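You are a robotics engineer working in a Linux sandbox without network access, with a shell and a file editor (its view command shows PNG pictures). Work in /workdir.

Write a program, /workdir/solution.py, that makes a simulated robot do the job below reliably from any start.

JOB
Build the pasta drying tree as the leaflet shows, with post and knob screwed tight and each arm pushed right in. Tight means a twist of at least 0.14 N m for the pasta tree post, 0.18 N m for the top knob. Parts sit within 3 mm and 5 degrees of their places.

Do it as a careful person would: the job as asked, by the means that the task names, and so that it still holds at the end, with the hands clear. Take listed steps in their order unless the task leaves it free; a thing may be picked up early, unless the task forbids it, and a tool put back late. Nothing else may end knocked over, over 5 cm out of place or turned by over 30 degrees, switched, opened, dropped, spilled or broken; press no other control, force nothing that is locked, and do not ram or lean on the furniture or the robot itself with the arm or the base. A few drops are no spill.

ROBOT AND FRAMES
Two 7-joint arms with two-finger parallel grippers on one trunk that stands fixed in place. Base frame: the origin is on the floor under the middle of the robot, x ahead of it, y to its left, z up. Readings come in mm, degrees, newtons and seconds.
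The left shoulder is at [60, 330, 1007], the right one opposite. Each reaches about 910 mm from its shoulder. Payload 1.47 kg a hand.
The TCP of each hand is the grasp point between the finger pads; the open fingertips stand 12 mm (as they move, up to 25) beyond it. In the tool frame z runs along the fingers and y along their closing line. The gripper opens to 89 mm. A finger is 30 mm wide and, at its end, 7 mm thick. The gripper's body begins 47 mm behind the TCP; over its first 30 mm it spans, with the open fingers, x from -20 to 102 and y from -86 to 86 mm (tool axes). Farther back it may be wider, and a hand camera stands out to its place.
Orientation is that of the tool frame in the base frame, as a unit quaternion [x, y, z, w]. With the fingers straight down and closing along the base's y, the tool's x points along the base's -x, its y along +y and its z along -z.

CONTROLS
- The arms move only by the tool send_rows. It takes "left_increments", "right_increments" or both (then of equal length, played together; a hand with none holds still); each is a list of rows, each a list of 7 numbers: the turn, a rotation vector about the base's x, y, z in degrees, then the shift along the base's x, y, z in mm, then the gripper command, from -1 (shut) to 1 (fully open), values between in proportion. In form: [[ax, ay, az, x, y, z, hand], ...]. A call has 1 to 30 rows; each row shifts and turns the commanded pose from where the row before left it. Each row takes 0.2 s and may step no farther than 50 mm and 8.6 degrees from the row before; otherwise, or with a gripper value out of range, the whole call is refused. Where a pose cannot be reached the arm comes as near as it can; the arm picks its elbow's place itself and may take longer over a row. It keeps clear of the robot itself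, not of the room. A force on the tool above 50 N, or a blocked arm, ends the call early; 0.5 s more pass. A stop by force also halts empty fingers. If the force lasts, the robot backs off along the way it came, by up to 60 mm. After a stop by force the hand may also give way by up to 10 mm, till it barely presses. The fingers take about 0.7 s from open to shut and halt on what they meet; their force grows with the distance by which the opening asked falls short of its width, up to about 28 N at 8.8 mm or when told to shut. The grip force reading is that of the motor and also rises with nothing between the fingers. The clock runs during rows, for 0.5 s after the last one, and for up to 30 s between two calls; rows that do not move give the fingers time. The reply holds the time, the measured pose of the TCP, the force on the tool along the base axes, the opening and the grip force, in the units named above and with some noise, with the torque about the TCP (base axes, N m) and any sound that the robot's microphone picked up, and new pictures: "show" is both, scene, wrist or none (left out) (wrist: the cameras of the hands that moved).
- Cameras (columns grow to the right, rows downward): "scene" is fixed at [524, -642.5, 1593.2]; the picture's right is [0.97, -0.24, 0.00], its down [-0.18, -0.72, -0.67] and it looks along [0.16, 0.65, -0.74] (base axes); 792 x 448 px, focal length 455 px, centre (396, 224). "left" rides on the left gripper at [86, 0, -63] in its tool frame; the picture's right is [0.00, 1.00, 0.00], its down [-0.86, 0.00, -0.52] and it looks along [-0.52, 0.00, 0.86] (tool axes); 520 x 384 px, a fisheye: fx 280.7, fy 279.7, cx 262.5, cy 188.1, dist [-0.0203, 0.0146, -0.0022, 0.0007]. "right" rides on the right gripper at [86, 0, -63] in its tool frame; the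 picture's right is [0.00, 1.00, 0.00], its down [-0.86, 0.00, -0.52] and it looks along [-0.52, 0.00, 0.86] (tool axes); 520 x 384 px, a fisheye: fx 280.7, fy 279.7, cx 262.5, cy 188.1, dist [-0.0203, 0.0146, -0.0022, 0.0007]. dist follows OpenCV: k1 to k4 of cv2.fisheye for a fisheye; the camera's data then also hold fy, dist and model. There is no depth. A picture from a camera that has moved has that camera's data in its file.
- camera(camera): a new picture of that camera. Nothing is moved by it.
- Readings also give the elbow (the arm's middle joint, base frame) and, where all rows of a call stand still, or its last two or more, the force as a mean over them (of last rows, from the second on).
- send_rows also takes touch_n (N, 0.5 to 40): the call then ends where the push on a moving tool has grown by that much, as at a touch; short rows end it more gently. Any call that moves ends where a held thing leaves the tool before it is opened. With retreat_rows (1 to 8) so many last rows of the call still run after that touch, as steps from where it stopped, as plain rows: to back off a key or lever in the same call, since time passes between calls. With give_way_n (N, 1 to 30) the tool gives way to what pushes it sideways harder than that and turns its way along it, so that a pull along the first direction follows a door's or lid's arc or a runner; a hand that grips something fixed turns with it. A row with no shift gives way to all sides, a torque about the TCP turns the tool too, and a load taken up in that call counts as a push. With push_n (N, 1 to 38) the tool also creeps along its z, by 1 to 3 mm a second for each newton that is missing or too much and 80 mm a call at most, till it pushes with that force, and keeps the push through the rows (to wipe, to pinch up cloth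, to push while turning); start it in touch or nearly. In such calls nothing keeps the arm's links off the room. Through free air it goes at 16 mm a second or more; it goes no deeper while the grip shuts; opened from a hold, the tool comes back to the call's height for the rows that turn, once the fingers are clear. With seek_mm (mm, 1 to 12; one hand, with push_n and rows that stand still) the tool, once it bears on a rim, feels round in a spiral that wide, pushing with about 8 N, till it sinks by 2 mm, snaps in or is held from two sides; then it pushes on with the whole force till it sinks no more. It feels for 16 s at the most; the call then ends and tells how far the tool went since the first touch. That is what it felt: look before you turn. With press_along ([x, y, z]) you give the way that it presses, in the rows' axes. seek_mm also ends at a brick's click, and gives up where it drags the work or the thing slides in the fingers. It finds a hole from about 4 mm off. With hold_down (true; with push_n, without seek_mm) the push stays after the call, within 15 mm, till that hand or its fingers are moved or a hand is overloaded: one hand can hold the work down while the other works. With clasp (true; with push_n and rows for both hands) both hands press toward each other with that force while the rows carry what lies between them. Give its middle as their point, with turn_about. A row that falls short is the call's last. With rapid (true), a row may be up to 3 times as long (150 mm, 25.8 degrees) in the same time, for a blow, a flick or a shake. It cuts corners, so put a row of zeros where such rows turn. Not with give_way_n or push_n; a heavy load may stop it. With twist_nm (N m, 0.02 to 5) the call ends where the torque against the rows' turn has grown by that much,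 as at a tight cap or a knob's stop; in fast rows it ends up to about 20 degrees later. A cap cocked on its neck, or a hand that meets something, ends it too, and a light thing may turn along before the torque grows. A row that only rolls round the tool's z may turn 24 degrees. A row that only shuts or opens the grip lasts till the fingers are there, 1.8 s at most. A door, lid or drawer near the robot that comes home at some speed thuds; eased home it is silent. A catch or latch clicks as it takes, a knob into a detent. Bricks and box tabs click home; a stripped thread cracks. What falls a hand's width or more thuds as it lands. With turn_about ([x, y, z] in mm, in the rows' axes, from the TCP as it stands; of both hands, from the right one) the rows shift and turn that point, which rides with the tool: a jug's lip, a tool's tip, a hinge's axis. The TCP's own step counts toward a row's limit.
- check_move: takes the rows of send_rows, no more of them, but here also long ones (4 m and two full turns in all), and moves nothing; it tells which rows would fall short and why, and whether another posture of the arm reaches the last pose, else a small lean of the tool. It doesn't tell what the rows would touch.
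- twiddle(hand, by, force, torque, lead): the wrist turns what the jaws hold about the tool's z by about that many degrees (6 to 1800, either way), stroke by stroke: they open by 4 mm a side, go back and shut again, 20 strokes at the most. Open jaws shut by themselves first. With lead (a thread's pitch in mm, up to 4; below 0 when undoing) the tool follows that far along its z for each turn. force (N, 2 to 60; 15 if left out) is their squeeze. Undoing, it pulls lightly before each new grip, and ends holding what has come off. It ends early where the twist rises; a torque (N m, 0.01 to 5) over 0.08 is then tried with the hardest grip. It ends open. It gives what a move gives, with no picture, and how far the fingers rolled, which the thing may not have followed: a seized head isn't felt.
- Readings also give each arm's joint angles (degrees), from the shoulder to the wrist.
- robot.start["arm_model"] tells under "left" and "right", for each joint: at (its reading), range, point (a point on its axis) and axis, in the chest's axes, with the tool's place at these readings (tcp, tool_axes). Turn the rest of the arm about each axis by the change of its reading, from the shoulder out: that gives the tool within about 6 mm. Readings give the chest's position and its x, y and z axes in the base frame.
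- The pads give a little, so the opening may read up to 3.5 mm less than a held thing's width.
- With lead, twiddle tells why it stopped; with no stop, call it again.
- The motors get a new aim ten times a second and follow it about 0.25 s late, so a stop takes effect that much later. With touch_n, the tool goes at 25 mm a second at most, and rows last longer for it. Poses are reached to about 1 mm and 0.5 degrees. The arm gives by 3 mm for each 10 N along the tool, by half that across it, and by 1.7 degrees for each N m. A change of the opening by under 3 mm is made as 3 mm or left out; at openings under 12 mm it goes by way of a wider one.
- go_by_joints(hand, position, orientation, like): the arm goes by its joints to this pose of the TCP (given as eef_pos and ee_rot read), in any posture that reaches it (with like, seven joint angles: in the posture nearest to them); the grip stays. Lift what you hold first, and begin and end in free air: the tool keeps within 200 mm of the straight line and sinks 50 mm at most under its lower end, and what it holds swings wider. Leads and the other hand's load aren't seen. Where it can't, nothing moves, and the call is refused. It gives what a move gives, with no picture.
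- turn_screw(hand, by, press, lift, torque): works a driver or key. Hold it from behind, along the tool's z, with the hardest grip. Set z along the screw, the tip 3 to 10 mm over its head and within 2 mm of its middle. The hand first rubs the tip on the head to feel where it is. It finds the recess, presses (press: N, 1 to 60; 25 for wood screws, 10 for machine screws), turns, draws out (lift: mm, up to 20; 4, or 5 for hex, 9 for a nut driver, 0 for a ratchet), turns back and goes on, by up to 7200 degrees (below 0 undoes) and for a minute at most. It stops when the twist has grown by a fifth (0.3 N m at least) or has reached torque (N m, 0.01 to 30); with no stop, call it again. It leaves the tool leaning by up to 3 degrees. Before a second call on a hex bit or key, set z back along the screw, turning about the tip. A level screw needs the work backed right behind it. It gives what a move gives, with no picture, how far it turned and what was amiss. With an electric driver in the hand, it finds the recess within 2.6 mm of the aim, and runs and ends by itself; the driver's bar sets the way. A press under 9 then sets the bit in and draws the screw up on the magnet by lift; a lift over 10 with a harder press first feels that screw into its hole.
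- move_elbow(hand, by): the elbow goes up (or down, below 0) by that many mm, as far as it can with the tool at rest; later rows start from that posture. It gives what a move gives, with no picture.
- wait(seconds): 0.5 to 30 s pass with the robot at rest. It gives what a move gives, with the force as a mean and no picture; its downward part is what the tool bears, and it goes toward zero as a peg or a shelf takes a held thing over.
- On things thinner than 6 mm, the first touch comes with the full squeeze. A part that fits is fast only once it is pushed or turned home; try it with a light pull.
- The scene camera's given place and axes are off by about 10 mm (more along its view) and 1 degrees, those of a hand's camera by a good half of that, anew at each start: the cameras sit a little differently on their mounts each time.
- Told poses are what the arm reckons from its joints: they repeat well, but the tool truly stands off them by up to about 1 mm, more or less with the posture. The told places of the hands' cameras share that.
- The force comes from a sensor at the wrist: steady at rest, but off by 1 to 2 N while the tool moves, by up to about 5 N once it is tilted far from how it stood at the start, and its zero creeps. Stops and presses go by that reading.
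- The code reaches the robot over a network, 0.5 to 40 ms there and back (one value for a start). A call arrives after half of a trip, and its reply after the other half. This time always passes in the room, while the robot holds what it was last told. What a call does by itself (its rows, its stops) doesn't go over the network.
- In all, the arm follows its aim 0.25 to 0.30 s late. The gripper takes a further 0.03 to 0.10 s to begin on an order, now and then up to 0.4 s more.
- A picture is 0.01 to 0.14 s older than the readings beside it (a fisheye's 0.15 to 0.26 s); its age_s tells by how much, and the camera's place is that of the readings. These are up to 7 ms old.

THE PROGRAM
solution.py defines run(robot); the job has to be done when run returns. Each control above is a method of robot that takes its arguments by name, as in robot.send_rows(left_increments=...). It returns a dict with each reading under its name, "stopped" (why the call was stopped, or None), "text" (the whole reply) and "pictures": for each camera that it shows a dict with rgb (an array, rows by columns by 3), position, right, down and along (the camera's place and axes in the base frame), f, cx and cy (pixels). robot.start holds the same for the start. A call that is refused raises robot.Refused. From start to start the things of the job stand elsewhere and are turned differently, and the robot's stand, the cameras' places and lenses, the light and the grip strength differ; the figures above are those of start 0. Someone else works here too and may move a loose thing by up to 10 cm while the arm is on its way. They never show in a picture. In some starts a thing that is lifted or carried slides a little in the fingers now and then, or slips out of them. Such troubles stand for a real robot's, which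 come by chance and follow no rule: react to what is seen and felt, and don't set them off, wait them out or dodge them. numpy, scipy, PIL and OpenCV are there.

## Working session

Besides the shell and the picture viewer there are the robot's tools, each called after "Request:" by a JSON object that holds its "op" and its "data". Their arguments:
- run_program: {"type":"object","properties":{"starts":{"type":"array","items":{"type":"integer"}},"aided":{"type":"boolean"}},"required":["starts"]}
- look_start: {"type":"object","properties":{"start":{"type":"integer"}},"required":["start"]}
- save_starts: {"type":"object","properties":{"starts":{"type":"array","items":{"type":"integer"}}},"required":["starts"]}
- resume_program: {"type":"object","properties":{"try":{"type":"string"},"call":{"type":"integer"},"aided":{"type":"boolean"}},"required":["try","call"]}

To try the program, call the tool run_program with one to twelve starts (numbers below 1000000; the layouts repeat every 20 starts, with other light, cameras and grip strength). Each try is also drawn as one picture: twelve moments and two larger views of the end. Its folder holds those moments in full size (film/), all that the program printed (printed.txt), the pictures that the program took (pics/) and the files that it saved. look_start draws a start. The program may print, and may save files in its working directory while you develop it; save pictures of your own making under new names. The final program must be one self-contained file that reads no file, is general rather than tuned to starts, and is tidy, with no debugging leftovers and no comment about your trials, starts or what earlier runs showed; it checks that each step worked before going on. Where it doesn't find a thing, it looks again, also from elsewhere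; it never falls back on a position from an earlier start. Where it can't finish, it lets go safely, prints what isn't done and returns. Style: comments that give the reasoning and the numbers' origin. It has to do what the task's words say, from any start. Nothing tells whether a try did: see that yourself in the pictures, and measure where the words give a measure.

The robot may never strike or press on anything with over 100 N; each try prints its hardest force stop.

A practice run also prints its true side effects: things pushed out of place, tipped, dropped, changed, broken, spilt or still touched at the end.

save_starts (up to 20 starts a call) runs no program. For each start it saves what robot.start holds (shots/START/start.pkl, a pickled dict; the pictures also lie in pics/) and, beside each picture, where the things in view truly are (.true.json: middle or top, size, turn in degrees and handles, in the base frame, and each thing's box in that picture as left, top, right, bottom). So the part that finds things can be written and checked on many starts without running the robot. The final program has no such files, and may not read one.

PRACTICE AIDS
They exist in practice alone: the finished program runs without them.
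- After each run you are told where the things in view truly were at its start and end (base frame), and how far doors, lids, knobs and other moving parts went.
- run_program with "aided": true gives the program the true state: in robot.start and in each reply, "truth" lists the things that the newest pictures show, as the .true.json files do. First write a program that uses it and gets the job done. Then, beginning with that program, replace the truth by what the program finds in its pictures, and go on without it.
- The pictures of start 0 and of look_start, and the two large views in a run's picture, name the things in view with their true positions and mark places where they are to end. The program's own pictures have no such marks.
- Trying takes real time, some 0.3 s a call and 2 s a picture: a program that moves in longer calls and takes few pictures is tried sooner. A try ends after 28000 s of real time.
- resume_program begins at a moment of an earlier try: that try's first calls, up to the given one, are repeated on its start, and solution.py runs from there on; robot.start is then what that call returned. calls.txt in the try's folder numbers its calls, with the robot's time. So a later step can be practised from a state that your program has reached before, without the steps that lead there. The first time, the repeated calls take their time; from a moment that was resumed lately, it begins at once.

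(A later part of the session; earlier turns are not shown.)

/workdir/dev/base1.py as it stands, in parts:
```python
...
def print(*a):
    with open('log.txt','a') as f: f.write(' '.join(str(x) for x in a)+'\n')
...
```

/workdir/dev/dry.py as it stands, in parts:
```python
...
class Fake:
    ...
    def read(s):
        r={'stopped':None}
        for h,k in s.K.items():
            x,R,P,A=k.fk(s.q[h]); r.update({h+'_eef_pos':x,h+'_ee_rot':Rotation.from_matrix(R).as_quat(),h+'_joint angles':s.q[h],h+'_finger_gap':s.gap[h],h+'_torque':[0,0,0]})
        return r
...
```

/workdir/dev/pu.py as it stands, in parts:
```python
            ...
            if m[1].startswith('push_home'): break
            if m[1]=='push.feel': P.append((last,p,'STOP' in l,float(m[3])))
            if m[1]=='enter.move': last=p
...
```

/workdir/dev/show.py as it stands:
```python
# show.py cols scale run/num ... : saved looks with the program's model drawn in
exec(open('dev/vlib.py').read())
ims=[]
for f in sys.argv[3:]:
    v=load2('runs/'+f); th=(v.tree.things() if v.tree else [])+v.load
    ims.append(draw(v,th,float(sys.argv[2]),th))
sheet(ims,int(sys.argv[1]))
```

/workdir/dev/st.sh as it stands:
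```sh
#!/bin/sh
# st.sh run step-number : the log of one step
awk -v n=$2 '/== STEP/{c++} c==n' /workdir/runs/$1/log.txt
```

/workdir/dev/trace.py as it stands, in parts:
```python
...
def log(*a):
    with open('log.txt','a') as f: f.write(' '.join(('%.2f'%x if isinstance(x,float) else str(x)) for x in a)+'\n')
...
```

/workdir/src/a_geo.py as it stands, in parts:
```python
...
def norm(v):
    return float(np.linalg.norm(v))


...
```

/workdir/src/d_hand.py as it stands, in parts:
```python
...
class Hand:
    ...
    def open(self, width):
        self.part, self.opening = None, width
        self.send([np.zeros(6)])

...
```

```bash
cd /workdir && sed -i 's/push.feel/push.worm/' dev/pu.py; dev/st.sh 037_start17 11 | tail -12 | cut -c1-260; dev/st.sh 037_start17 13 | grep -v take.move | awk '/refit/{p=1} p' | cut -c1-175 | head -70
```

```text
   TRUE foot [640  45 761] y80 t0; six- [640  45 931] y-68 t0; squa [ 641   45 1002] y-98 t0; spac [640  45 967] y-80 t0; post [640  45 898] y-104 t0; top  [ 640   45 1032] y-85 t0;
   locate True by [-0.5  0.1] 0.0 err [1.  0.5] 0.4 s 0.83
   grip_stack.move l t921 [ 640.9   45.5 1046.4] az-30.0 F [ 0.   0.3 -0.2] Tz-0.01 g60.9 J 17 10 8 106 1 29 -5 
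   grip_stack.move l t922 [ 640.9   45.6 1047.4] az-30.0 F [ 0.1  0.1 -0.5] Tz0.00 g60.9 J 17 9 8 106 1 29 -5 
   grip_stack.shut_on l t923 [ 640.8   45.5 1047.5] az-30.0 F [-0.5 -0.1 -0.2] Tz0.02 g33.9 J 17 9 8 106 1 29 -5 
   place_tree.shift l t924 [ 641.7   44.8 1071.1] az-29.9 F [0.  0.4 2.2] Tz-0.04 g34.5 J 17 8 8 104 2 31 -5 
   place_tree.move l t926 [ 642.    43.7 1063.7] az-22.7 F [ 3.9 -1.3 10.3] Tz-0.22 g31.9 J 20 9 6 104 -6 30 8 
   place_tree.move l t929 [ 642.2   44.1 1063.8] az-22.2 F [ 1.7 -0.7 -4.5] Tz-0.08 g31.9 J 20 9 6 105 -7 29 9 STOP stopped in row 10 (left hand): the arm was blocked; the comm
SETBACK the left hand met something on its way
   back_off.open l t930 [ 642.    44.1 1063.9] az-22.1 F [ 0.3 -0.2 -0.6] Tz0.00 g51.9 J 20 8 6 105 -7 29 9 
   back_off.shift l t932 [ 609.2   57.3 1110.5] az-22.2 F [ 0.1  0.  -0.4] Tz0.00 g51.9 J 20 0 6 107 -5 35 8 
   park.move l t934 [ 539.8  420.4 1086.7] az0.0 F [ 0.4 -0.3  0.1] Tz0.02 g51.9 J 4 -20 -15 129 1 40 -12 
   refit long arm s 1.00 moved [-0.3  0.4  0. ] err [-0.1  1.   0. ]
   take.feel l t954 [668.6 339.8 774.6] az0.9 F [0.4 0.  0. ] Tz0.00 g23.5 J 8 32 -7 117 22 5 -17 
LOOK 062_take t956 call 706
   refit long arm s 1.00 moved [-0.1  0.1  0. ] err [-0.2  1.1  0. ]
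   take.shut_on l t957 [669.1 339.9 774.4] az0.5 F [ 0.3 -0.5 -0.3] Tz0.01 g9.6 J 7 32 -6 117 22 5 -18 
   pick.move l t961 [668.5 340.9 999.9] az0.6 F [ 0.   0.1 -0.6] Tz-0.01 g9.9 J 17 11 -19 105 6 41 -4 
   rise.move l t962 [ 669.4  340.3 1084.7] az0.6 F [ 0.3 -0.2 -0.4] Tz0.00 g9.9 J 16 9 -19 94 4 55 -3 
   come_down.move l t966 [631.7 185.2 974.8] az-6.3 F [ 0.1 -0.3 -0.4] Tz-0.01 g9.9 J 8 19 -16 114 90 73 -48 
LOOK 063_insert t966 call 713
   held-true [ 0.9 13.2  4. ] ztop [955.0, 979.0] tilt 82 yaw 8.00
   TRUE foot [639  45 761] y81 t0; six- [639  45 931] y-67 t0; L r114.4 z967 y8; squa [ 639   45 1002] y-97 t0; spac [639  45 967] y-79 t0; post [639  45 898] y-103 t0; top  [
   locate True by [0.2 0.8] 0.0 err [0.8 1.3] 0.1 s 0.88
   insert.move l t969 [777.1  40.7 935.7] az-7.5 F [ 0.2 -0.4 -1. ] Tz-0.03 g9.9 J 14 49 -8 73 95 60 -36 
   enter.move l t970 [766.9  43.7 934.7] az-6.0 F [ 0.2 -0.2 -0.1] Tz-0.03 g9.9 J 16 47 -10 76 97 62 -37 
   enter.move l t971 [767.3  42.7 934.8] az-7.4 F [ 0.6 -0.3 -0.5] Tz-0.08 g9.9 J 16 47 -10 76 97 61 -37 
   push.worm l t978 [753.2  45.7 936. ] az-7.4 F [ 0.3  0.1 -0.3] Tz-0.07 g9.6 J 17 43 -10 81 93 57 -38 
   push.worm l t984 [737.8  48.7 934.9] az-7.4 F [ 0.3 -0.1 -0.4] Tz-0.06 g9.6 J 15 41 -8 86 98 61 -42 
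   push.worm l t986 [736.   49.2 935. ] az-7.1 F [ 0.3 -0.5 -0.5] Tz-0.02 g9.6 J 15 40 -8 87 98 60 -42 
   push.worm l t987 [734.   49.3 934.3] az-7.8 F [ 0.  -0.2 -0.6] Tz-0.01 g9.6 J 15 40 -7 87 98 60 -43 
   push.worm l t988 [731.2  49.9 934.9] az-8.1 F [ 0.  -0.3 -0.6] Tz-0.01 g9.6 J 16 40 -9 88 99 61 -43 
   push.worm l t990 [730.   49.8 935.5] az-7.3 F [ 0.  -0.2 -0.1] Tz0.01 g9.6 J 16 39 -9 89 99 61 -43 
   enter.shift l t992 [767.9  45.1 934.8] az-7.3 F [ 0.  -0.1 -0.8] Tz-0.01 g9.6 J 15 47 -9 77 97 61 -38 
   enter.move l t993 [766.8  43.3 936.4] az-7.3 F [ 0.5 -0.1 -0.1] Tz-0.07 g9.6 J 15 47 -9 76 96 61 -37 
   enter.move l t994 [768.1  42.5 936.2] az-7.3 F [ 0.2  0.  -0.5] Tz-0.04 g9.6 J 15 47 -9 76 96 61 -37 
   enter.move l t995 [766.6  43.1 936.1] az-6.3 F [-0.1 -0.2 -0.6] Tz0.01 g9.6 J 15 47 -9 76 97 61 -37 
   enter.move l t996 [767.8  42.7 937. ] az-6.7 F [-0.2 -0.1 -0.4] Tz0.01 g9.6 J 15 47 -9 76 97 60 -37 
   push.worm l t1003 [752.7  45.  938.2] az-7.4 F [ 0.  -0.3 -0.5] Tz0.00 g9.6 J 18 42 -10 81 94 58 -38 
   push.worm l t1009 [737.7  48.5 937.2] az-6.6 F [ 0.3 -0.3 -0.5] Tz-0.04 g9.6 J 16 41 -9 86 98 61 -41 
   push.worm l t1011 [736.2  49.6 937. ] az-7.2 F [ 0.5 -0.2  0.1] Tz-0.08 g9.6 J 15 40 -9 87 98 61 -42 
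   push.worm l t1012 [734.1  49.8 937.1] az-7.1 F [ 0.3  0.2 -0.6] Tz-0.05 g9.6 J 15 40 -8 87 98 61 -42 
   push.worm l t1013 [732.4  50.1 937.2] az-6.4 F [ 0.4  0.  -0.2] Tz-0.06 g9.6 J 15 40 -8 88 98 61 -42 
   push.worm l t1015 [729.7  50.8 936.3] az-6.5 F [ 0.5 -0.1 -0.6] Tz-0.08 g9.6 J 15 39 -8 89 98 60 -42 
   enter.shift l t1017 [767.9  45.5 936.9] az-6.7 F [ 0.1 -0.1 -0.3] Tz-0.01 g9.6 J 14 47 -8 76 96 60 -37 
   enter.move l t1018 [766.7  41.3 935.5] az-6.8 F [ 0.1 -0.1 -0.3] Tz-0.02 g9.6 J 15 47 -8 77 96 60 -37 
   enter.move l t1019 [768.   40.6 935.2] az-6.7 F [ 0.1  0.  -0.5] Tz-0.02 g9.6 J 14 48 -8 76 96 61 -37 
   enter.move l t1020 [766.6  41.6 935.1] az-7.4 F [ 0.4  0.  -0.1] Tz-0.07 g9.6 J 14 47 -8 76 96 61 -37 
   enter.move l t1021 [767.7  40.7 935. ] az-6.8 F [ 0.3  0.2 -0.2] Tz-0.07 g9.6 J 15 47 -8 76 96 60 -37 
   push.worm l t1028 [752.4  44.2 936. ] az-6.8 F [ 0.   0.2 -0.6] Tz-0.03 g9.6 J 17 43 -9 81 94 57 -38 
   push.worm l t1034 [737.4  47.1 935.4] az-6.5 F [ 0.3  0.  -0.2] Tz-0.05 g9.6 J 15 41 -7 86 98 60 -42 
   push.worm l t1036 [735.4  47.4 935.1] az-7.0 F [-0.1 -0.5 -0.5] Tz0.01 g9.6 J 15 40 -7 87 98 60 -42 
   push.worm l t1037 [733.3  48.3 934.9] az-6.7 F [ 0.2 -0.4 -0.1] Tz-0.02 g9.3 J 15 40 -8 87 99 61 -42 
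   push.worm l t1039 [731.2  48.3 934.8] az-7.2 F [ 0.1 -0.2 -0.3] Tz-0.02 g9.3 J 15 40 -8 88 98 61 -43 
   push.worm l t1040 [729.4  49.2 934.9] az-7.1 F [ 0.  -0.2 -0.2] Tz0.00 g9.3 J 15 39 -8 89 98 61 -43 
   enter.shift l t1043 [767.6  44.2 934.2] az-6.8 F [ 0.1  0.  -0.6] Tz-0.02 g9.3 J 14 47 -8 77 97 61 -38 
   enter.move l t1044 [767.1  41.6 933.6] az-7.1 F [ 0.1  0.  -0.5] Tz-0.03 g9.3 J 15 47 -8 77 97 60 -38 
   push.worm l t1050 [751.8  44.6 935.5] az-7.2 F [ 0.1  0.  -0.5] Tz-0.02 g9.3 J 17 43 -10 81 93 58 -38 
   push.worm l t1057 [737.5  47.7 933.6] az-7.1 F [ 0.2 -0.1 -0.3] Tz-0.04 g9.3 J 15 41 -8 86 98 61 -42 
   push.worm l t1058 [735.1  48.5 933.9] az-6.3 F [ 0.3 -0.2 -0.7] Tz-0.04 g9.3 J 15 41 -8 87 98 61 -42 
   push.worm l t1060 [732.8  48.4 934.5] az-7.2 F [ 0.1 -0.7 -0.3] Tz0.00 g9.3 J 15 40 -8 87 98 61 -42 
   push.worm l t1061 [730.9  48.8 934.4] az-6.4 F [ 0.4 -0.4 -0.2] Tz-0.04 g9.3 J 15 40 -7 88 98 61 -42 
   push.worm l t1063 [729.1  48.8 934.5] az-6.5 F [ 0.3 -0.5 -0.3] Tz-0.03 g9.3 J 14 40 -7 88 98 61 -43 
   enter.shift l t1065 [767.   43.8 933.4] az-6.5 F [ 0.2 -0.3 -0.5] Tz-0.03 g9.3 J 15 47 -10 76 97 62 -37 
   enter.move l t1066 [767.   43.9 934.2] az-7.0 F [ 0.3 -0.3 -0.4] Tz-0.04 g9.3 J 15 47 -10 76 97 62 -37 
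   enter.move l t1067 [767.8  44.  932.9] az-6.4 F [ 0.4 -0.1 -0.7] Tz-0.06 g9.3 J 15 47 -10 76 97 61 -37 
   enter.move l t1068 [767.6  43.8 933.1] az-7.0 F [ 0.2 -0.2 -0.4] Tz-0.03 g9.3 J 15 48 -10 76 97 62 -37 
   push.worm l t1075 [752.7  46.9 933.7] az-7.9 F [ 0.3 -0.1 -0.5] Tz-0.05 g9.3 J 16 43 -9 81 93 58 -39 
   push.worm l t1081 [737.4  49.7 932.6] az-7.9 F [ 0.3 -0.1 -0.2] Tz-0.05 g9.3 J 14 41 -7 86 98 61 -42 
   push.worm l t1082 [735.6  50.7 932.8] az-7.2 F [ 0.1 -0.2 -0.5] Tz-0.02 g9.3 J 14 41 -7 86 97 61 -42 
   push.worm l t1084 [733.5  50.7 934. ] az-7.1 F [ 0.2  0.1 -0.6] Tz-0.04 g9.3 J 15 40 -9 87 98 61 -42 
   push.worm l t1085 [731.8  51.3 933.7] az-7.4 F [ 0.1 -0.1 -0.2] Tz-0.03 g9.3 J 15 40 -9 88 98 61 -43 
   push.worm l t1087 [729.4  51.4 933.5] az-7.8 F [-0.1 -0.4 -0.5] Tz0.01 g9.3 J 15 40 -8 88 98 61 -43 
   enter.shift l t1089 [767.6  46.3 932.7] az-7.7 F [ 0.4 -0.3 -0.3] Tz-0.06 g9.3 J 14 47 -8 76 96 61 -38 
   enter.move l t1090 [768.1  44.9 936.4] az-6.6 F [ 0.2 -0.2 -0.7] Tz-0.03 g9.3 J 14 47 -8 76 96 61 -37 
   enter.move l t1091 [767.   44.5 934. ] az-7.7 F [ 0.4 -0.4 -0.1] Tz-0.05 g9.3 J 14 47 -8 76 96 61 -38 
   enter.move l t1092 [767.9  44.7 935.6] az-6.6 F [ 0.1 -0.3 -0.2] Tz-0.02 g9.3 J 14 47 -8 76 96 61 -37 
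   push.worm l t1099 [753.   47.5 937.4] az-6.5 F [ 0.2 -0.5 -0.4] Tz-0.03 g9.3 J 17 43 -10 81 93 58 -38 
   push.worm l t1105 [738.   50.6 935.9] az-6.3 F [ 0.4  0.  -0.4] Tz-0.07 g9.3 J 15 41 -8 86 98 61 -41 
   push.worm l t1107 [736.1  51.6 935.5] az-6.4 F [ 0.2 -0.2 -0.6] Tz-0.04 g9.3 J 15 40 -8 87 97 61 -41 
   push.worm l t1108 [733.8  51.7 935.6] az-6.3 F [ 0.   0.  -0.5] Tz-0.01 g9.3 J 15 40 -8 87 97 61 -42 
   push.worm l t1109 [732.   51.8 935.5] az-6.1 F [ 0.2 -0.4 -0.3] Tz-0.02 g9.3 J 14 40 -7 88 98 61 -42 
```

```bash
cd /workdir && dev/st.sh 037_start19 13 | grep -v take.move | awk '/take.shut/{p=1} p' | cut -c1-230 | head -40; echo; dev/st.sh 037_start19 16 | grep -v take.move | awk '/take.shut/{p=1} p' | cut -c1-230 | head -24
```

```text
   take.shut_on l t1021 [729.8 387.1 775.3] az0.4 F [ 1.1  1.1 -0.4] Tz-0.11 g9.6 J -9 41 4 102 -1 11 -4 
   pick.move l t1025 [729.8 387.4 999.7] az0.4 F [ 0.9  1.1 -0.6] Tz-0.07 g9.6 J -9 23 5 88 0 46 -4 
   rise.move l t1026 [ 729.7  387.9 1083.9] az0.4 F [ 1.1  1.5 -0.5] Tz-0.09 g9.6 J -9 22 5 75 0 60 -4 
   come_down.move l t1031 [537.6  -3.  977. ] az-60.5 F [ 1.5  1.6 -1. ] Tz-0.23 g9.6 J 18 9 31 127 -107 57 52 
LOOK 069_insert t1031 call 781
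   held-true [-10.6  -5.4   3.7] ztop [956.0, 982.0] tilt 62 yaw -72.00
   TRUE foot [668  46 761] y-92 t0; six- [668  46 931] y-61 t0; L r113.8 z969 y-72; L r106.0 z929 y-2; squa [ 668   46 1002] y-90 t0; spac [668  46 967] y-77 t0; post [668  46 898] y-95 t0; top  [ 668   46 1032] y-84 t0;
   locate True by [-1.  -0.4] 0.0 err [-1.1 -1.2] 1.0 s 0.75
   insert.move l t1034 [725.2 -80.4 935.1] az-60.4 F [ 1.4  1.1 -0.9] Tz-0.17 g9.6 J 21 47 28 82 -117 55 37 
   enter.move l t1035 [720.1 -71.1 935. ] az-59.9 F [ 1.5  1.4 -0.9] Tz-0.20 g9.6 J 20 45 27 84 -117 55 38 
   enter.move l t1036 [719.4 -72.5 935.2] az-60.4 F [ 1.8  1.5 -0.9] Tz-0.21 g9.6 J 20 45 27 84 -117 54 39 
   enter.move l t1037 [720.  -71.1 934.1] az-58.7 F [ 1.7  1.5 -0.9] Tz-0.20 g9.6 J 20 45 27 85 -118 54 39 
   enter.move l t1038 [720.4 -71.9 934.9] az-60.2 F [ 1.4  1.6 -1.1] Tz-0.23 g9.6 J 20 45 27 84 -118 55 39 
   push.worm l t1045 [711.  -60.8 933.8] az-60.7 F [ 1.8  1.1 -1.2] Tz-0.20 g9.6 J 21 43 25 89 -122 59 43 
   push.worm l t1046 [709.9 -59.4 932.5] az-60.4 F [ 1.6  0.9 -1.4] Tz-0.18 g10.0 J 22 44 24 90 -125 61 45 STOP stopped in row 5 (left hand): the force on the tool changed 
   push.worm l t1048 [707.4 -58.7 930.8] az-55.4 F [ 1.8  1.4 -2.6] Tz-0.20 g10.0 J 24 44 22 92 -129 65 47 STOP stopped in row 8 (left hand): the force on the tool changed 
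   push.worm l t1053 [701.5 -52.6 929.1] az-46.5 F [ 2.5  1.1 -2.8] Tz-0.21 g10.0 J 25 43 21 94 -131 67 50 STOP stopped in row 19 (left hand): the force on the tool changed
   push.worm l t1054 [700.2 -50.9 927.8] az-23.5 F [ 2.2  1.3 -2.5] Tz-0.25 g10.0 J 26 44 20 95 -132 69 51 STOP stopped in row 7 (left hand): the force on the tool changed 
   push.worm l t1056 [697.3 -48.6 928.2] az-49.5 F [ 2.4  1.  -2.5] Tz-0.25 g10.0 J 25 42 20 96 -130 66 50 
   enter.shift l t1059 [712.  -76.2 928.7] az-55.0 F [ 2.   1.4 -1.1] Tz-0.20 g10.0 J 27 47 21 88 -129 65 46 
   enter.move l t1060 [720.6 -71.6 936.2] az-59.7 F [ 1.9  1.5 -1.1] Tz-0.21 g10.0 J 21 45 25 84 -116 54 39 
   enter.move l t1061 [719.6 -71.7 937.1] az-59.7 F [ 2.   1.5 -1. ] Tz-0.21 g10.0 J 21 45 25 84 -116 54 39 
   push.worm l t1067 [710.3 -60.6 936.2] az-59.0 F [ 1.9  0.9 -1.4] Tz-0.17 g10.0 J 22 43 24 90 -122 58 44 
   push.worm l t1074 [702.  -47.9 937.1] az-59.7 F [ 1.8  1.6 -1.1] Tz-0.22 g10.0 J 20 39 24 93 -118 53 44 
   push.worm l t1075 [700.7 -46.  936.7] az-60.0 F [ 1.7  1.5 -0.9] Tz-0.21 g10.0 J 20 39 24 93 -117 53 44 
   push.worm l t1077 [699.3 -44.4 936.9] az-59.6 F [ 1.7  1.6 -1. ] Tz-0.22 g10.0 J 20 38 24 94 -118 53 44 
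   push.worm l t1078 [698.7 -42.6 936.6] az-59.9 F [ 1.9  1.6 -1. ] Tz-0.23 g10.0 J 20 38 24 94 -117 53 44 
   push.worm l t1079 [697.5 -41.6 937. ] az-59.8 F [ 1.7  1.4 -1.1] Tz-0.20 g10.0 J 20 37 24 95 -118 53 45 
   enter.shift l t1082 [716.4 -73.2 936.6] az-60.1 F [ 1.8  1.5 -0.8] Tz-0.22 g10.0 J 22 44 24 85 -116 53 40 
   enter.move l t1083 [718.2 -73.3 935.7] az-59.4 F [ 1.5  1.8 -0.8] Tz-0.24 g10.0 J 23 44 24 84 -116 53 39 
   enter.move l t1084 [718.2 -73.3 935.9] az-59.4 F [ 1.4  1.3 -1.1] Tz-0.19 g10.0 J 23 44 24 84 -116 53 39 
   enter.move l t1085 [718.7 -71.9 934.5] az-59.4 F [ 1.6  1.7 -0.8] Tz-0.24 g10.0 J 23 44 24 84 -116 53 40 
   enter.move l t1086 [718.4 -73.  936.6] az-61.9 F [ 1.6  1.6 -1. ] Tz-0.22 g10.0 J 22 44 24 84 -115 53 38 
SETBACK the long arm slipped out of the fingers
   push.worm l t1091 [710.6 -64.4 936.8] az-61.7 F [ 1.8  1.4 -0.9] Tz-0.20 g0.0 J 22 42 24 88 -118 55 42 STOP stopped in row 24 (left hand): the held thing left the tool; heard: thud
   back_off.open l t1092 [710.7 -64.1 936.6] az-61.7 F [ 1.7  1.5 -0.7] Tz-0.21 g20.0 J 22 42 24 88 -118 55 42 
   rise.move l t1093 [ 710.6  -63.8 1084.5] az-61.7 F [ 1.9  1.8 -0.9] Tz-0.25 g20.0 J 19 31 27 84 -104 50 24 
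   NEAR park. [ 63.9  21.7  12.4  65.4 115.8 180.4 257.3 329.8]
   park.move l t1097 [ 539.6  419.  1085. ] az0.0 F [ 1.1  1.2 -0.9] Tz-0.13 g20.0 J 3 -20 -14 129 1 40 -12 

   take.shut_on l t1254 [728.9 492.4 774.7] az0.1 F [ 1.7  1.2 -0.5] Tz-0.11 g9.6 J -27 44 15 104 11 -1 -31 
SETBACK the long arm slipped out of the fingers
   back_off.open l t1256 [727.9 492.6 829.3] az0.1 F [ 1.3  1.5 -0.3] Tz-0.13 g20.0 J -27 36 15 105 12 4 -29 
   rise.move l t1259 [ 727.4  492.8 1083.9] az0.2 F [ 1.4  1.8 -1. ] Tz-0.15 g20.0 J -24 17 10 89 8 39 -20 
   park.move l t1260 [ 540.5  420.2 1086.1] az-0.1 F [ 1.1  1.6 -0.3] Tz-0.13 g20.0 J -24 -20 9 129 16 41 -23 
```

```bash
cd /workdir && cat > /tmp/hs.py <<'E'
import re,glob,numpy as np
for f in sorted(glob.glob('runs/03[347]_start*/log.txt')):
    L=open(f).read().split('\n')
    for i,l in enumerate(L):
        if 'held-true' in l:
            v=np.array(re.findall(r'\[([-0-9. ]+)\]',l)[0].split(),float)
            if np.linalg.norm(v)>2.8: print(f[5:-8],L[i-1].split()[1],l.strip())
E
python /tmp/hs.py; grep -h -A22 "def check_hold" old/src_v*/f_job.py | head -30; python dev/show.py 3 1.1 037_start17/063 037_start19/069 037_start19/064 037_start17/068 037_start35/$(dev/st.sh 037_start35 12 | grep insert | grep LOOK | tail -1 | cut -c6-8) 037_start35/$(dev/st.sh 037_start35 21 | grep insert | grep LOOK | tail -1 | cut -c6-8)
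```

```text
034_start10 014_set_post held-true [-1.4 -0.4 -2.4] ztop [832.0, 1086.0] tilt 20 yaw -111.00
034_start10 029_set_post held-true [-1.1 -0.9 -2.5] ztop [831.0, 1085.0] tilt 20 yaw -104.00
037_start11 014_set_post held-true [-0.7 -0.3 -2.8] ztop [831.0, 1084.0] tilt 21 yaw -112.00
037_start17 063_insert held-true [ 0.9 13.2  4. ] ztop [955.0, 979.0] tilt 82 yaw 8.00
037_start19 014_set_post held-true [-1.7 -1.1 -3.1] ztop [831.0, 1085.0] tilt 20 yaw -106.00
037_start19 069_insert held-true [-10.6  -5.4   3.7] ztop [956.0, 982.0] tilt 62 yaw -72.00
037_start19 093_insert held-true [-1.5  0.3 12.5] ztop [1030.0, 1066.0] tilt 13 yaw -60.00
037_start35 064_insert held-true [-0.8  3.6  0.9] ztop [963.0, 979.0] tilt 81 yaw 3.00
    def check_hold(self, hand, view):
        """A part may slide between the pads or turn about their closing line. One picture tells
        that to about 2.5 mm and degrees, so smaller changes are taken as none."""
        tool = view.tool
        freedom = shifts(2, tool.R[:, 0], tool.R[:, 2])
        if hand.part is not KNOB:       # too round to show a tilt
            freedom += turns(2, tool.R[:, 1])
        pose, score = fit([view], hand.part, tool * hand.hold, freedom, 11)
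        hold = tool.inverse() * pose
        if score > 0.6 and (norm(hold.p - hand.hold.p) > 3.5
                            or norm(turn_between(hold.R, hand.hold.R)) > 2.5):
            hand.hold = hold

    def sight_tree(self, hand, spin=False):
        """Looks at the tree, and at what the hand holds, from where the hand is."""
        view = hand.look()
        if hand.part:
            self.check_hold(hand, view)
        if not self.tree.locate(view, hand.load, spin):
            raise Setback("the tree isn't where it was")
        return view

    # ---- the stack
--
    def check_hold(self, hand, view):
        """A part may slide between the pads or turn about their closing line. One picture tells
        that only roughly, so the hold is changed only for one that fits it much better."""
        tool, part = view.tool, hand.part
        freedom = shifts(2, tool.R[:, 0], tool.R[:, 2])
        if part not in (KNOB, SPACER):      # these show a tilt too poorly
```

View /workdir/v/a.png

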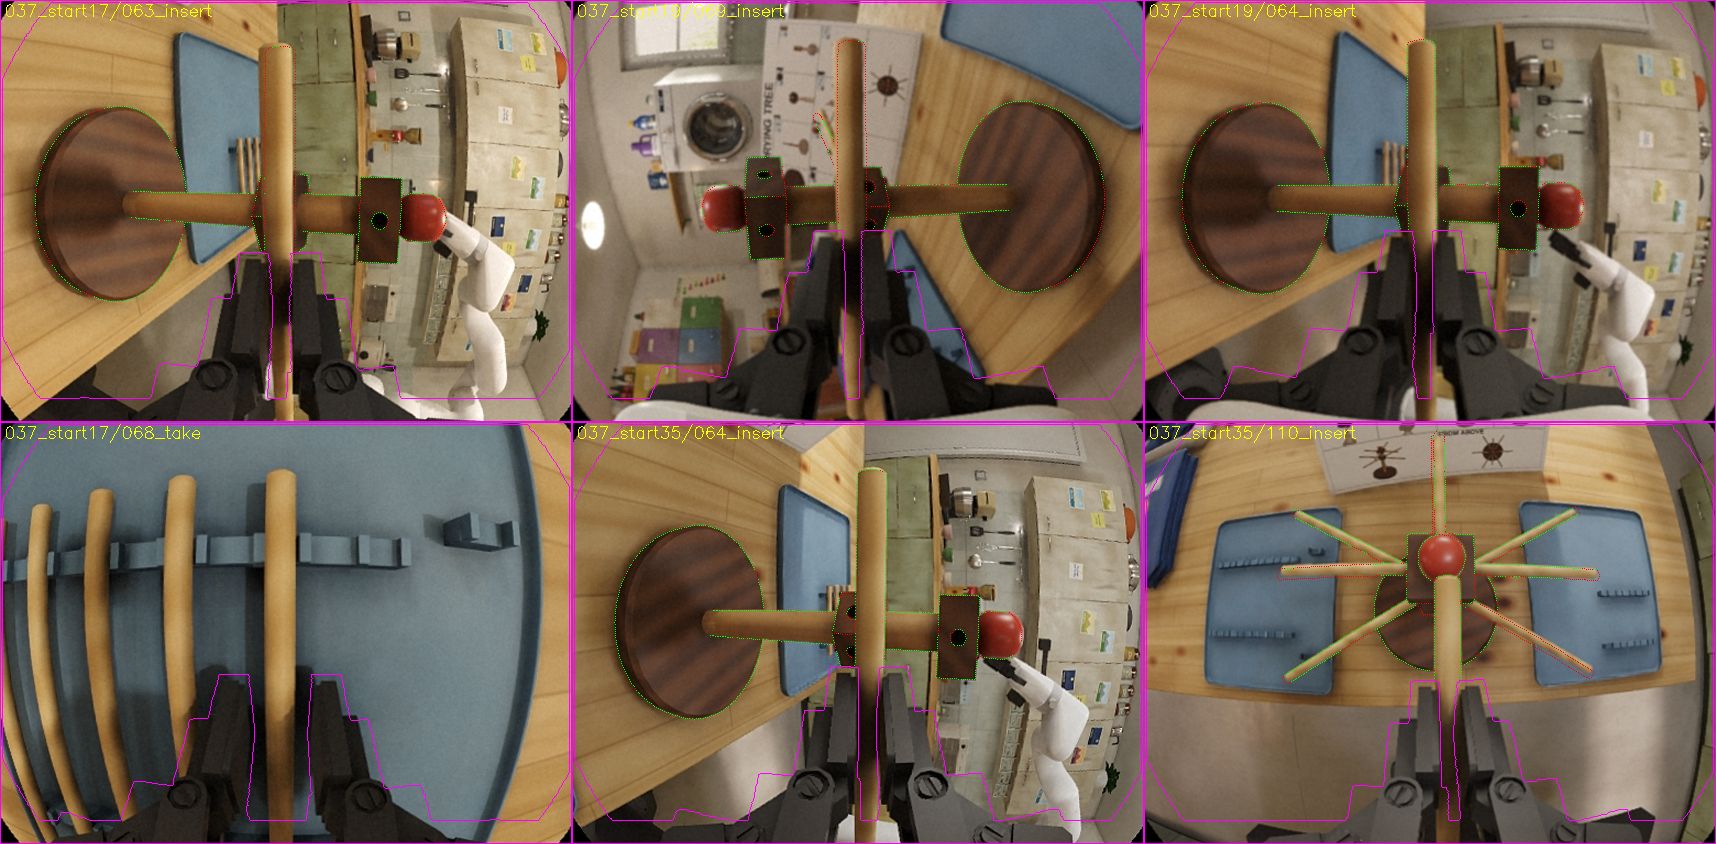

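```bash
cd /workdir && wc -l src/* && cat src/a_geo* src/b_parts*
```

```text
   99 src/a_geo.py
   92 src/b_parts.py
  374 src/c_view.py
  194 src/d_hand.py
  118 src/e_tree.py
  713 src/f_job.py
 1590 total
from collections import namedtuple
from contextlib import suppress

import cv2
import numpy as np
from scipy.spatial import ConvexHull
from scipy.spatial.transform import Rotation

UP = np.array([0.0, 0.0, 1.0])
LEFT, RIGHT = "left", "right"


# ---------------------------------------------------------------- geometry

def vec(*values):
    return np.array(values, float)


def norm(v):
    return float(np.linalg.norm(v))


def unit(v):
    return np.asarray(v, float) / np.linalg.norm(v, axis=-1, keepdims=True)


def turn(axis, degrees):
    return Rotation.from_rotvec(np.asarray(axis, float) * degrees, degrees=True).as_matrix()


def turn_between(R_from, R_to):
    """Rotation vector (degrees, base axes) that takes one orientation to the other."""
    return Rotation.from_matrix(R_to @ R_from.T).as_rotvec(degrees=True)


def heading(azimuth):
    return vec(np.cos(np.radians(azimuth)), np.sin(np.radians(azimuth)), 0)


def azimuth_of(v):
    return float(np.degrees(np.arctan2(v[1], v[0])))


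def wrap(angle, period=360.0):
    return (angle + period / 2) % period - period / 2


def at_height(p, z):
    return vec(p[0], p[1], z)


def lean(azimuth, tilt):
    """Tool orientation: fingers down, leaning `tilt` towards `azimuth`, closing level,
    with the camera on the upper, forward side."""
    return turn(UP, azimuth) @ turn([0, 1, 0], -tilt) @ np.diag([1.0, -1.0, -1.0])


class Pose:
    def __init__(self, p, R=np.eye(3)):
        self.p, self.R = np.array(p, float), np.array(R, float)

    def __call__(self, points):
        return np.asarray(points, float) @ self.R.T + self.p

    def __mul__(self, other):
        return Pose(self(other.p), self.R @ other.R)

    def inverse(self):
        return Pose(-self.p @ self.R, self.R.T)

    def shifted(self, by):
        return Pose(self.p + by, self.R)

    def nudged(self, twist):
        """Shifted by twist[:3] (mm) and turned about its origin by twist[3:] (degrees)."""
        return Pose(self.p + twist[:3], turn(twist[3:], 1) @ self.R)

    def swung(self, centre, degrees):
        """Turned about the vertical line through `centre`."""
        R = turn(UP, degrees)
        return Pose(centre + R @ (self.p - centre), R @ self.R)

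    @property
    def yaw(self):
        return azimuth_of(self.R[:, 0])

    @property
    def axis(self):
        return self.R[:, 2]


def standing(p, yaw=0.0):
    return Pose(p, turn(UP, yaw))


def lying(p, azimuth):
    """A part's pose with its axis level, pointing to `azimuth`."""
    return Pose(p, turn(UP, azimuth) @ turn([0, 1, 0], 90))


# ---------------------------------------------------------------- the parts
# Sizes (mm) were measured on the parts. A part is a few convex solids, each given by its corners,
# about its own z axis, and marks: rims and creases with the normals of the faces they lie on.

def ring(radius, z, n=48, phase=0.0):
    a = np.radians(phase + np.arange(n) * 360 / n)
    return np.column_stack([radius * np.cos(a), radius * np.sin(a), np.full(n, float(z))])


def lathe(*profile, n=32):
    return np.vstack([ring(radius, z, n) for radius, z in profile])


def box(xs, ys, zs):
    return np.array([(x, y, z) for x in xs for y in ys for z in zs], float)


def rim(points, *normals):
    return np.vstack([points, points[:1]]), np.array(normals)


class Part:
    def __init__(self, name, colour, width, solids, marks=(), sides=0):
        self.name, self.colour, self.width = name, colour, width
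        self.solids, self.marks, self.sides = solids, list(marks), sides
        self.faces = [np.unique(ConvexHull(s).equations.round(4), axis=0) for s in solids]
        heights = np.vstack(solids)[:, 2]
        self.low, self.high = heights.min(), heights.max()
        self.length = self.high - self.low

    def hides(self, eye, points, grown):
        """Which points lie in or behind the part, grown by that much (all in its own frame)."""
        hidden = np.zeros(len(points), bool)
        for faces in self.faces:
            start = faces[:, :3] @ eye + faces[:, 3] - grown
            end = points @ faces[:, :3].T + faces[:, 3] - grown
            share = start / (start - end + 1e-12)
            enters = np.where(start > 0, np.where(end < 0, share, 2), 0).max(1)
            leaves = np.where((start < 0) & (end > 0), share, 1).min(1)
            hidden |= enters < leaves
        return hidden


def hub(name, sides, width):
    """A prism 26 high with a bore of 17 and a hole of 10.5 in each side; x goes through a hole."""
    radius = width / 2 / np.cos(np.pi / sides)
    top, bottom = (ring(radius, z, sides, -180 / sides) for z in (13, -13))
    marks = [rim(ring(8.5, 13), UP), rim(ring(8.5, -13), -UP)]
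    for i in range(sides):
        face, before = heading(i * 360 / sides), heading((i - 1) * 360 / sides)
        marks += [rim(lying(face * width / 2, i * 360 / sides)(ring(5.25, 0, 24)), face),
                  (top[[i, (i + 1) % sides]], np.array([face, UP])),
                  (np.array([top[i], bottom[i]]), np.array([face, before]))]
    return Part(name, "dark", width, [np.vstack([top, bottom])], marks, sides)


def arm(name, length):
    return Part(name, "pale", 10, [lathe((5.05, -length / 2), (5.05, length / 2), n=24)])


FOOT = Part("foot", "dark", 200, [lathe((100, 3), (100, 23), (95, 28), n=96)])
POST = Part("post", "pale", 26,
            [lathe((13.1, -130), (13.1, 20)), lathe((8.05, 20), (8.05, 112), (5.7, 115))])
HEX = hub("six-sided hub", 6, 56)
SQUARE = hub("square hub", 4, 54)
SPACER = Part("spacer", "pale", 27, [lathe((14.1, -22.3), (14.1, 22.3))],
              [rim(ring(r, 22.3 * end), UP * end) for r in (8.4, 14.1) for end in (1, -1)])
KNOB = Part("knob", "red", 33, [lathe((14.3, -17), (15.9, -12), (16.8, -6), (17.3, 0), (17, 6),
                                      (14.5, 11), (9.4, 14.5), (4, 17))])
LONG = arm("long arm", 190)
SHORT = arm("short arm", 135)

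TABLE_Z, TRAY_Z = 740.0, 744.0
# Heights of the parts' origins in the finished tree: the foot is 28 thick, the post's shoulder
# is 150 above it, and the hubs (26), the spacer (45) and the knob (34) are stacked on that.
TREE_Z = {FOOT: TABLE_Z, POST: 898.0, HEX: 931.0, SPACER: 966.5, SQUARE: 1002.0, KNOB: 1032.0}


def finger_tip(gap):
    """How far the fingertips stand beyond the TCP: they swing on links 57 long."""
    return np.sqrt(57 ** 2 - (gap / 2 - 8) ** 2) - 32


def gripper_boxes(gap):
    """Pad, knuckle and links of the finger on the +y side, as (xs, ys, zs) in the tool frame."""
    y, z = gap / 2, finger_tip(gap)
    return [((-15, 15), (y, y + 8), (z - 52, z)),
            ((-11, 11), (y, y + 15), (z - 60, z - 18)),
            ((-19, 19), (0.7 * y, y + 22), (z - 85, z - 48)),
            ((-12, 12), (y, y + 45), (z - 90, z - 60))]
```

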